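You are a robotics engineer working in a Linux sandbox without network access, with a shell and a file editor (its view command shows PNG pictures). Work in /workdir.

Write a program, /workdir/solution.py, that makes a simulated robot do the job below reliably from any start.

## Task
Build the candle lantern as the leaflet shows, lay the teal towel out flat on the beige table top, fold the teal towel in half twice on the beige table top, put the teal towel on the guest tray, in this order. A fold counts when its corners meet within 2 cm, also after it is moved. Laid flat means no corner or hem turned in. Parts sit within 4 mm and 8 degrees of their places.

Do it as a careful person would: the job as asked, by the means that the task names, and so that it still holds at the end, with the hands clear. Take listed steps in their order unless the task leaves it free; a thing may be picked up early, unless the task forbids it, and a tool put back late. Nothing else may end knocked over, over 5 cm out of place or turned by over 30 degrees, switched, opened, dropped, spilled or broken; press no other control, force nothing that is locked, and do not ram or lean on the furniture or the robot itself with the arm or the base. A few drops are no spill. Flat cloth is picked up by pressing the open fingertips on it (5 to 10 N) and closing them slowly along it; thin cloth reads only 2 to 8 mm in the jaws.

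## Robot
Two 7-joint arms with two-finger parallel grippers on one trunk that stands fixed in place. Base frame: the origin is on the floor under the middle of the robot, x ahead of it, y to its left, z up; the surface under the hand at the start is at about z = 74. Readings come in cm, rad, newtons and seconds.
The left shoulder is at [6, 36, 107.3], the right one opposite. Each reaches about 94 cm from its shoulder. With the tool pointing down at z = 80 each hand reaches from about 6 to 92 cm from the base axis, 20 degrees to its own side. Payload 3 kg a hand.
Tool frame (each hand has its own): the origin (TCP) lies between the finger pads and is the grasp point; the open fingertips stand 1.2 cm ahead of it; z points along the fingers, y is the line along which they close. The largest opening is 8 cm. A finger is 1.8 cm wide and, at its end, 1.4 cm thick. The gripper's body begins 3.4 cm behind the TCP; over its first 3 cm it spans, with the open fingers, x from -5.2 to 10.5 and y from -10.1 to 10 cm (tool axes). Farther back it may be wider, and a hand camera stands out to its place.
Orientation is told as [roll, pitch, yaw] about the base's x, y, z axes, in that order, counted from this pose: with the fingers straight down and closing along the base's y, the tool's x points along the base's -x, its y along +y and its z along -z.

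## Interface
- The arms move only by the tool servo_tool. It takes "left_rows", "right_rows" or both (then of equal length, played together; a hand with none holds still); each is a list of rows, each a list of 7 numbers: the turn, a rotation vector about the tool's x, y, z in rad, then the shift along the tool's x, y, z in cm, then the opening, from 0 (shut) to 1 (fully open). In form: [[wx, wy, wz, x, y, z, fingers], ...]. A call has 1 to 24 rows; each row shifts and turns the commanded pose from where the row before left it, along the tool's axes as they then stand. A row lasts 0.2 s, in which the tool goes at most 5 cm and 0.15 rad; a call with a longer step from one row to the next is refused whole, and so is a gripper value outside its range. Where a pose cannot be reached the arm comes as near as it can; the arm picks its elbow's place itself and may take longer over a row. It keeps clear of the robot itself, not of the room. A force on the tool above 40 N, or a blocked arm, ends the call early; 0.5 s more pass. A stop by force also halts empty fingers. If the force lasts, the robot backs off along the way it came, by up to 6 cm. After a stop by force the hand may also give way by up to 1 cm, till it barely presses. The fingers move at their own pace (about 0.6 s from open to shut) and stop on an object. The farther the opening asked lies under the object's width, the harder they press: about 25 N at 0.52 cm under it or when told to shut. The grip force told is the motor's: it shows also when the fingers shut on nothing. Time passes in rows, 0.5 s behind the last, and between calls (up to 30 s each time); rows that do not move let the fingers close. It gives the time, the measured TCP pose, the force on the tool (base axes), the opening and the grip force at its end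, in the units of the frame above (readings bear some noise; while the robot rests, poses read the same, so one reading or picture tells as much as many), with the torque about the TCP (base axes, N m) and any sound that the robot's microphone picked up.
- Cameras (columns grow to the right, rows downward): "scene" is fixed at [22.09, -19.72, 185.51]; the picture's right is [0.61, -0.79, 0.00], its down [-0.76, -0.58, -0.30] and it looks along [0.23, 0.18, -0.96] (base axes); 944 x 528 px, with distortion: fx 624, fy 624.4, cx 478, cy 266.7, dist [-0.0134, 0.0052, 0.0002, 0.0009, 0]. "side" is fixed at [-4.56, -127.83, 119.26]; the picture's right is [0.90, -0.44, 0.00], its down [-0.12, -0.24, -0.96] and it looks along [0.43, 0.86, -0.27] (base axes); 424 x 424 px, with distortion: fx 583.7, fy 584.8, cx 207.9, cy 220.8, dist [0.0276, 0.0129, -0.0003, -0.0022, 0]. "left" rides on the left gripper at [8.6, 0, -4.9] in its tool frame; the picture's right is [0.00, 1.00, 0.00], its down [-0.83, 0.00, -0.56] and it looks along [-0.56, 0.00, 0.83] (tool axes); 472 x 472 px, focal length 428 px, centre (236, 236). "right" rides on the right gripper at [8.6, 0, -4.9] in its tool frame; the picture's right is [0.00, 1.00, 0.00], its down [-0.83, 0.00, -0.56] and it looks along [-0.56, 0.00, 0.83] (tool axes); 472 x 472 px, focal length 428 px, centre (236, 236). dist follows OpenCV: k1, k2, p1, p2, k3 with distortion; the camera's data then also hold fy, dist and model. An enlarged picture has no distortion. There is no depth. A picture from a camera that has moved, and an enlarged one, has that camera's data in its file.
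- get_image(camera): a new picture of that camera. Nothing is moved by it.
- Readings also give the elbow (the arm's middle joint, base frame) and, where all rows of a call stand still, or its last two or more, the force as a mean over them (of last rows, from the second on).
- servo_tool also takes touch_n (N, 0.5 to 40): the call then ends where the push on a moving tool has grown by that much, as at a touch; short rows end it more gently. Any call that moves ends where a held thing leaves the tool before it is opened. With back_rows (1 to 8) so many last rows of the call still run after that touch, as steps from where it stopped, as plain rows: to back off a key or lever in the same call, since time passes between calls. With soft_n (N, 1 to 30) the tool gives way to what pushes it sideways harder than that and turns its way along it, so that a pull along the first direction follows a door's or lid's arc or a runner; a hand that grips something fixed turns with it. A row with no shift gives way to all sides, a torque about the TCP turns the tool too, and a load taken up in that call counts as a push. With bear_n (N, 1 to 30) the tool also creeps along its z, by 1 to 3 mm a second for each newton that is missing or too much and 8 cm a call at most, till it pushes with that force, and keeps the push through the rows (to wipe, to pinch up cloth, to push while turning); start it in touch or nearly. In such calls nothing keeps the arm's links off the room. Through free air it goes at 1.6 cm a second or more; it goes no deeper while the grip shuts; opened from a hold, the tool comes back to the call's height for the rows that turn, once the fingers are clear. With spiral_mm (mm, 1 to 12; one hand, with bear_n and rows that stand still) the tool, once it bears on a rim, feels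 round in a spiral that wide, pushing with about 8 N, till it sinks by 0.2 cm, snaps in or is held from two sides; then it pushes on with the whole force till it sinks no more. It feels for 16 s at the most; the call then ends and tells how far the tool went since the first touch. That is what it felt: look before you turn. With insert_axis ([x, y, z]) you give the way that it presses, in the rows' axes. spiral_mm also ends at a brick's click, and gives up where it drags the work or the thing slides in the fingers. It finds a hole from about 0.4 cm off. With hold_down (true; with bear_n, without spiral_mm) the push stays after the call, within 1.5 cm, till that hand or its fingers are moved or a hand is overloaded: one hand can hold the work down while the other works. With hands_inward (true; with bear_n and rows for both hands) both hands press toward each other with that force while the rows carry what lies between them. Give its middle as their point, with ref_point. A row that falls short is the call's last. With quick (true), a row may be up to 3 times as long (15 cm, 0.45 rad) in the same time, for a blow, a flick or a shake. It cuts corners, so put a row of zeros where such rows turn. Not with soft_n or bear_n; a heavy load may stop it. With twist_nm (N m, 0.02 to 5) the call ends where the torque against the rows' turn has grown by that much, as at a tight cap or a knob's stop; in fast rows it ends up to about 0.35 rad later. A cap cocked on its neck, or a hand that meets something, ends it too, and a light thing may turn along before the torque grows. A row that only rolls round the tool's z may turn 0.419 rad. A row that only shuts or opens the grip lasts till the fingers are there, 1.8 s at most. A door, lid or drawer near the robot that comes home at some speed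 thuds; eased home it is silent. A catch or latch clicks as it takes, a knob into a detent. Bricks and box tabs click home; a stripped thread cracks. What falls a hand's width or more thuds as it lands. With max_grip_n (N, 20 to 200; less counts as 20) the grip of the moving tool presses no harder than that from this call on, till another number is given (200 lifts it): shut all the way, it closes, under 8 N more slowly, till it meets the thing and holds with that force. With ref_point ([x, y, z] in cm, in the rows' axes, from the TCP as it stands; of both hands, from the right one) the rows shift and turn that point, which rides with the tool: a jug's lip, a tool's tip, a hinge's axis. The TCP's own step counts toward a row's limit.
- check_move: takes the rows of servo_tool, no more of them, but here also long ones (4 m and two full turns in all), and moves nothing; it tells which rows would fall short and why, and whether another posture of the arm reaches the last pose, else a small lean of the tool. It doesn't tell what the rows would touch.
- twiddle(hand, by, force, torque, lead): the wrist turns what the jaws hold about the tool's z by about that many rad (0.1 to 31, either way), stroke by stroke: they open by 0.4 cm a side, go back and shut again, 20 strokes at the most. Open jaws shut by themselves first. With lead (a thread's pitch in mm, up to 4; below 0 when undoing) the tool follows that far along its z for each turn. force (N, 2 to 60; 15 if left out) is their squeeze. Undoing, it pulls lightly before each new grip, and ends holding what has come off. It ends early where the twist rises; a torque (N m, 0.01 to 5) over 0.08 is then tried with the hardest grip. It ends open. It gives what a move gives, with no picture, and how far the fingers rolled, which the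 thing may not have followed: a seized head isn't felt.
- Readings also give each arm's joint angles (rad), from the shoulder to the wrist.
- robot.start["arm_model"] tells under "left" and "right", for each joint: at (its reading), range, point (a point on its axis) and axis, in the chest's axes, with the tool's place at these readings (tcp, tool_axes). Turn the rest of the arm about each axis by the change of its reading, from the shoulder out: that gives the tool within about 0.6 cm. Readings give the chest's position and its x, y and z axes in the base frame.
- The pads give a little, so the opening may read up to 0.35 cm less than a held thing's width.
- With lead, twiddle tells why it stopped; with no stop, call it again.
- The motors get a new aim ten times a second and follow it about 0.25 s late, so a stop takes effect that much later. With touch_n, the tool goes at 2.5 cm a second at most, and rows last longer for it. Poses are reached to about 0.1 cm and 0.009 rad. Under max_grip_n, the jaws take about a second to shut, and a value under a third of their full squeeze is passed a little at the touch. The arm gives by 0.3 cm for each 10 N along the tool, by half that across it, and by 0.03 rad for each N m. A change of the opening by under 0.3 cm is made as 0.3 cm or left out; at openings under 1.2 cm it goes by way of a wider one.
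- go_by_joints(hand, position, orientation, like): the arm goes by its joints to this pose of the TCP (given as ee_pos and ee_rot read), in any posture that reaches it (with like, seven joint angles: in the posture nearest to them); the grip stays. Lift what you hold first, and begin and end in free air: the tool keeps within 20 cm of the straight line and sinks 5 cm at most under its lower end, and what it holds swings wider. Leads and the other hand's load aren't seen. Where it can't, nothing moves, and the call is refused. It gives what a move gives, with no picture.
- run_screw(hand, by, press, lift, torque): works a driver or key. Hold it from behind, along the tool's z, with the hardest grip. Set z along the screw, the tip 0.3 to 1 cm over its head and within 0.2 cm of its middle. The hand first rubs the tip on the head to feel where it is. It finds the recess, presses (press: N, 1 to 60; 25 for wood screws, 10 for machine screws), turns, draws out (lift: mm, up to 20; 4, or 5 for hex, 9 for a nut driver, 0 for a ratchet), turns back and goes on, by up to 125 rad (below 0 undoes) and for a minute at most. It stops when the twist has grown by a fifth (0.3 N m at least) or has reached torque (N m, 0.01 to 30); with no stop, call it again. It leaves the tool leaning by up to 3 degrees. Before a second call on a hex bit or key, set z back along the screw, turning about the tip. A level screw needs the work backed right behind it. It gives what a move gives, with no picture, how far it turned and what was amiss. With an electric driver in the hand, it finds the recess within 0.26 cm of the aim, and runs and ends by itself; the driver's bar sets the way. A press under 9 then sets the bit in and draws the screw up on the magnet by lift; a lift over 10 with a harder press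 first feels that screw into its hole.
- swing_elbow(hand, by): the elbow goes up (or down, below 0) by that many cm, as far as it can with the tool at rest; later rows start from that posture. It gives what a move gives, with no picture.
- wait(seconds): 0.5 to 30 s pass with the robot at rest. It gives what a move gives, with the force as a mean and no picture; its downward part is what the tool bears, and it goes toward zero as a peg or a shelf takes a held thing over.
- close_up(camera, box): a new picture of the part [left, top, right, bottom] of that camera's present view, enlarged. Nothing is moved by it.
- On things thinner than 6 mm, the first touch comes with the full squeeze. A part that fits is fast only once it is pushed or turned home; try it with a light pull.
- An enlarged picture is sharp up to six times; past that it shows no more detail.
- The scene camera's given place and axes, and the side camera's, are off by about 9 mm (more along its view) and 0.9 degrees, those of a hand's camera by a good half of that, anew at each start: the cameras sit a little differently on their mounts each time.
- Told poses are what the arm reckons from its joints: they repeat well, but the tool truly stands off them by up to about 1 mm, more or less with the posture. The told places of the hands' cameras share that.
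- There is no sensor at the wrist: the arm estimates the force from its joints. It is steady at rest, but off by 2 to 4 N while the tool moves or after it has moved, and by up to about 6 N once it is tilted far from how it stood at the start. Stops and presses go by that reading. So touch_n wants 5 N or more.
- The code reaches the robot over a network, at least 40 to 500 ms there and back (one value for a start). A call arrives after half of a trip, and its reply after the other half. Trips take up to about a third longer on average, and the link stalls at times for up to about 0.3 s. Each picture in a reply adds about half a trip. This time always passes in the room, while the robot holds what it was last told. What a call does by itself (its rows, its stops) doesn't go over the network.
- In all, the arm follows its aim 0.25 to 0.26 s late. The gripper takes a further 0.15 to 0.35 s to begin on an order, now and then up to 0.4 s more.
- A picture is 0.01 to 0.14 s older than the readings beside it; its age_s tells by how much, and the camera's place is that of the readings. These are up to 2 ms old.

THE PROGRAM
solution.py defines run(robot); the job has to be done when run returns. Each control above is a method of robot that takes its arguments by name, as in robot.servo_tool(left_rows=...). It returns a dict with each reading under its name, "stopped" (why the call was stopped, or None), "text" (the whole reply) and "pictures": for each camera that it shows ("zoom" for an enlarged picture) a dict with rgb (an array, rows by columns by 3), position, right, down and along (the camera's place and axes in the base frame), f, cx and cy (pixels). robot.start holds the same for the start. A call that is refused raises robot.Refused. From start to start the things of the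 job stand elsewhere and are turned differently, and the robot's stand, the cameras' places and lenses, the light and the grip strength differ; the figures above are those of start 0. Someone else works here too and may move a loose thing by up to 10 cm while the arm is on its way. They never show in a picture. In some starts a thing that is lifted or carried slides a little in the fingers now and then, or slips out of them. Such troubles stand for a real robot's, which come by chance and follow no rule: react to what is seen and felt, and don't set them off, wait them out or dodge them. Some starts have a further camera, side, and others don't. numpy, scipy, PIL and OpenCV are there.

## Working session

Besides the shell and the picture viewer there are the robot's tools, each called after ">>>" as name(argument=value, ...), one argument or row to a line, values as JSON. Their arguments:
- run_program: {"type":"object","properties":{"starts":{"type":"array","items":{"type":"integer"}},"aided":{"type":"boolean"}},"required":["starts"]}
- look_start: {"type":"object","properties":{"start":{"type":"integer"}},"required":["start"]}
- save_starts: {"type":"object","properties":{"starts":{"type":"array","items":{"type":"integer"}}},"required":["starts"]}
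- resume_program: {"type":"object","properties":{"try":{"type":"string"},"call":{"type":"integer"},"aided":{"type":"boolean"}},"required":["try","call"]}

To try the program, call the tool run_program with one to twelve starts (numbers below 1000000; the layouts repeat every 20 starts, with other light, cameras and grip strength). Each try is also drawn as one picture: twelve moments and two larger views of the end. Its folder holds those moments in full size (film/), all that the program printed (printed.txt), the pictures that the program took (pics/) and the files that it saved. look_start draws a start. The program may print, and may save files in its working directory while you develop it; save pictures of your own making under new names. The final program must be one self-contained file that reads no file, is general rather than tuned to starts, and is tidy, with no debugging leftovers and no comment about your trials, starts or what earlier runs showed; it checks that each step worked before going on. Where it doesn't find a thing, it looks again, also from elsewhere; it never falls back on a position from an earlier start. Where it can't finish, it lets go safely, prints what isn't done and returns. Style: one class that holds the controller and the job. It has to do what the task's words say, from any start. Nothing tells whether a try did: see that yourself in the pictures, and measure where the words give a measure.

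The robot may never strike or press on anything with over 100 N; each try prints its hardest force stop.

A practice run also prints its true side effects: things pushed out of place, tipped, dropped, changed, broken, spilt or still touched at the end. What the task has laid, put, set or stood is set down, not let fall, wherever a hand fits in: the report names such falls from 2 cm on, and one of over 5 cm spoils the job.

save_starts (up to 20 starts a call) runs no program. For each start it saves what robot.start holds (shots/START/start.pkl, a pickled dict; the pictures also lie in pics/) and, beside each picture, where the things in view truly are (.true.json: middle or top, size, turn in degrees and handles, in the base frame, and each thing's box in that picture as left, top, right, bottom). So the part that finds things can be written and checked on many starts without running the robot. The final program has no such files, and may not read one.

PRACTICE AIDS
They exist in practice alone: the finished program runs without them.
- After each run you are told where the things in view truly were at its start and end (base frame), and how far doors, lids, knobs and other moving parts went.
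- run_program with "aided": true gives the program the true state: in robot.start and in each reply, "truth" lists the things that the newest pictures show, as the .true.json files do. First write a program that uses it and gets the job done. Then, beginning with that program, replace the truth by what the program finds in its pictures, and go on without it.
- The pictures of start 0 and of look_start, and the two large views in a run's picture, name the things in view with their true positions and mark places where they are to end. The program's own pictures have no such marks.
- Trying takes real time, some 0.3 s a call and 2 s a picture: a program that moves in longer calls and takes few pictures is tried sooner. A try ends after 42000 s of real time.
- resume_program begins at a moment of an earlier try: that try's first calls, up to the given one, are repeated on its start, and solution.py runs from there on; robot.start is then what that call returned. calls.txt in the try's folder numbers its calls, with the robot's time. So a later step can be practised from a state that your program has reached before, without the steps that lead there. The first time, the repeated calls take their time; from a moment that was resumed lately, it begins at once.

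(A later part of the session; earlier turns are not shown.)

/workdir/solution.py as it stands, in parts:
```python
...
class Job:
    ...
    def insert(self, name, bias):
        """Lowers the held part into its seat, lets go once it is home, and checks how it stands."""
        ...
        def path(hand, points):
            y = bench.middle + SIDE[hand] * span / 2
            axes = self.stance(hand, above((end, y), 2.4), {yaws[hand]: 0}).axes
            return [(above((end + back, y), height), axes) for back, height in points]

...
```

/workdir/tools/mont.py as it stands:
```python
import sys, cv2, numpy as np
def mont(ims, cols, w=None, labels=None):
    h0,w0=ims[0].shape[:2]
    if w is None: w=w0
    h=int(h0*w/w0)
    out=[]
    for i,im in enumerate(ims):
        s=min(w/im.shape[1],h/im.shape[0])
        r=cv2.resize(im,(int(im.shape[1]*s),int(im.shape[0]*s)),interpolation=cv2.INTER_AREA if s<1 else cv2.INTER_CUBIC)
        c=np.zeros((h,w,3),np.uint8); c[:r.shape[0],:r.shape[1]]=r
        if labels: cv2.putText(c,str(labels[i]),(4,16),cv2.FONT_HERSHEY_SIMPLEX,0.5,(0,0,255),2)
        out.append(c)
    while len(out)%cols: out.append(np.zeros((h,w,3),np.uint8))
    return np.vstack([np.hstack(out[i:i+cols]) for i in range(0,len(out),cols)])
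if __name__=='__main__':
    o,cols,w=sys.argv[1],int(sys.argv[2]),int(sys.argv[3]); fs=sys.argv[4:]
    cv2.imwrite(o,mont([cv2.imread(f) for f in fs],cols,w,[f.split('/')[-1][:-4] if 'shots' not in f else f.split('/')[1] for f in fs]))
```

```bash
cd /workdir && python3 - <<'EOF'
import itertools,math
K={704:([[51.1,-24.4,75.5],[51.1,-23.6,76.0],[51.2,-24.6,76.8],[50.5,-24.5,74.9]],(59.1,-33.6),(59.1,-33.7),(59.1,-33.6),(45.5,-33.4)),
705:([[66.9,-31.3,75.6],[66.4,-30.4,75.8],[66.3,-31.3,76.6],[66.3,-31.3,75.0]],(74.0,-38.6),(74.1,-38.6),(74.0,-38.6),(60.4,-38.5)),
706:([[66.6,-27.7,75.8],[67.8,-28.8,75.5],[66.8,-28.9,74.9],[66.6,-28.8,77.4]],(75.6,-37.9),(75.6,-38.0),(75.7,-37.9),(62.1,-37.8)),
707:([[62.7,-31.6,75.5],[62.5,-30.6,76.0],[62.2,-31.4,76.7],[62.4,-31.9,74.9]],(68.9,-38.4),(69.0,-38.5),(69.0,-38.5),(55.4,-38.5)),
708:([[50.1,-24.2,76.4],[50.2,-24.9,75.5],[49.6,-25.0,74.9],[50.1,-24.9,76.9]],(59.0,-33.4),(59.0,-33.3),(59.0,-33.3),(45.4,-33.5)),
709:([[61.7,-35.5,75.4],[61.1,-34.3,75.8],[60.8,-35.1,76.9],[61.2,-35.6,74.9]],(69.0,-43.4),(69.1,-43.3),(69.0,-43.3),(55.4,-43.5)),
710:([[62.5,-41.9,75.7],[62.8,-41.2,76.4],[62.4,-41.9,76.9],[61.7,-42.2,75.0]],(69.2,-48.1),(69.2,-48.0),(69.2,-48.0),(55.6,-48.1)),
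711:([[60.8,-24.4,75.4],[60.3,-23.2,75.7],[59.9,-24.0,76.6],[60.6,-24.6,74.9]],(69.2,-33.4),(69.1,-33.3),(69.2,-33.6),(55.6,-33.3)),
712:([[63.1,-31.8,75.4],[62.5,-31.6,76.0],[62.4,-32.4,76.8],[62.6,-31.7,74.9]],(68.8,-38.4),(68.9,-38.3),(68.9,-38.4),(55.4,-38.5)),
713:([[71.8,-26.2,75.6],[71.5,-25.7,76.1],[71.5,-26.7,76.7],[71.3,-26.2,75.0]],(78.8,-33.4),(78.8,-33.3),(79.0,-33.4),(65.4,-33.4)),
714:([[71.6,-39.7,75.9],[72.6,-39.8,76.3],[72.1,-40.7,76.8],[71.3,-40.1,75.2]],(78.8,-48.8),(78.8,-48.9),(78.7,-48.9),(65.2,-48.6)),
715:([[66.9,-26.5,75.5],[66.5,-25.6,76.0],[66.7,-27.0,76.7],[66.4,-26.9,74.9]],(73.9,-33.7),(73.9,-33.8),(73.9,-33.8),(60.4,-33.6))}
for s,(k,cup,can,chi,t) in K.items():
    p=(t[0]+13.5,t[1]); z=[c[2] for c in k]
    print(s,'xy %.2f'%max(math.dist(a[:2],b[:2]) for a,b in itertools.combinations(k,2)),'3d %.2f'%max(math.dist(a,b) for a,b in itertools.combinations(k,2)),'dz %.1f'%(max(z)-min(z)),'parts off pocket',*['%.2f'%math.dist(p,q) for q in(cup,can,chi)])
EOF
python3 - <<'EOF'
import glob,cv2,sys
sys.path.insert(0,'/workdir/tools')
from mont import mont
ds=sorted(glob.glob('/workdir/runs/070_start*'))
ims=[cv2.imread(d+'/film.png')[600:,760:1160] for d in ds]
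cv2.imwrite('/tmp/m.png',mont(ims,6,250,[d[-3:] for d in ds]))
EOF
cmp solution.py src/main_v16.py && cmp solution.py runs/070_start715/solution.py && echo "file = tested file"; grep -nE "open\(|pickle|truth|import os|time\.sleep" solution.py; grep -c "^class " solution.py; grep -n "#" solution.py | cut -c1-130; python3 -m pyflakes solution.py 2>&1 | head
```

```text
704 xy 1.08 3d 2.03 dz 1.9 parts off pocket 0.22 0.32 0.22
705 xy 1.03 3d 1.60 dz 1.6 parts off pocket 0.14 0.22 0.14
706 xy 1.63 3d 2.51 dz 2.5 parts off pocket 0.10 0.20 0.14
707 xy 1.30 3d 1.88 dz 1.8 parts off pocket 0.10 0.10 0.10
708 xy 0.94 3d 2.06 dz 2.0 parts off pocket 0.14 0.22 0.22
709 xy 1.34 3d 2.10 dz 2.0 parts off pocket 0.14 0.28 0.22
710 xy 1.49 3d 2.05 dz 1.9 parts off pocket 0.10 0.14 0.14
711 xy 1.43 3d 1.93 dz 1.7 parts off pocket 0.14 0.00 0.32
712 xy 0.92 3d 2.03 dz 1.9 parts off pocket 0.14 0.20 0.10
713 xy 1.00 3d 1.78 dz 1.7 parts off pocket 0.10 0.14 0.10
714 xy 1.33 3d 1.89 dz 1.6 parts off pocket 0.22 0.32 0.30
715 xy 1.41 3d 1.83 dz 1.8 parts off pocket 0.10 0.20 0.20
file = tested file
1
21:PATIENCE = 2400                                 # seconds after which the towel is not spread anew
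22:CELL = 0.2                                      # grid of the maps of the table
25:# In the leaflet's order. Heights count from the part's foot, but seat and lip (the highest thing
26:# that the foot must pass on its way in) count from the table. clarity is the least score of its rim;
27:# hue is how much bluer than the wood a part looks that may fall over.
37:WOOD = (0.2, -0.35)                             # the wood's red and blue over its green, as logarithms
38:WHITE = math.log(258)                           # a colour above this is overexposed
110:# Points on the open fingers, and on the gripper's body, camera and wrist, in tool axes.
125:        self.mount = {hand: np.zeros(6) for hand in HANDS}    # how far each camera sits off its told place
126:        self.wood = {}                                        # the table's colour in each camera
127:        self.dazzled = set()                                  # the hands whose cameras overexpose the table
128:        self.places = {}                                      # where the foot of each lantern part is
130:        self.mirages = []                                     # places where a part seemed to be but was not
132:        self.clutter = None                                   # points of the table that are taken otherwise
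134:        self.near = self.wall = None                          # the table's near and left edges
137:    # ------------------------------------------------------------------ moving
294:    # ------------------------------------------------------------------ seeing
498:                    scores[cv2.blur(view.tint[..., 0], (15, 15))[row, column] < -0.27] /= 2    # the towel's weave
677:    # ------------------------------------------------------------------ the lantern
919:    # ------------------------------------------------------------------ handling cloth
1018:    # ------------------------------------------------------------------ laying the towel flat
1231:    # ------------------------------------------------------------------ folding the towel
1444:    # ------------------------------------------------------------------ the job
python3.13: No module named pyflakes
```

View /tmp/m.png

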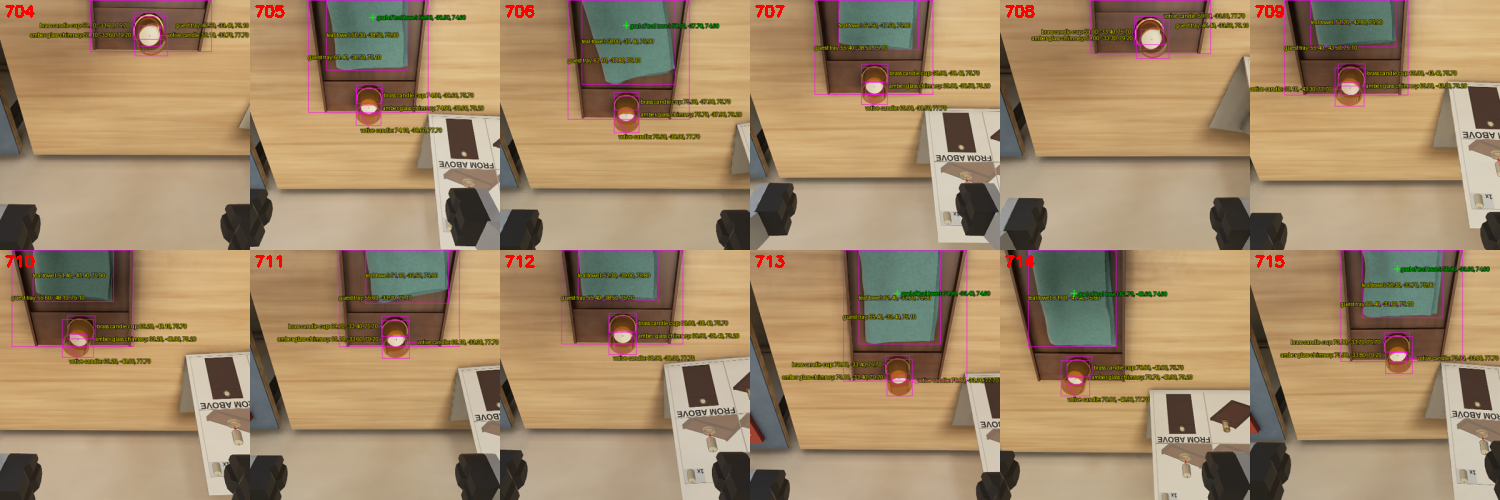

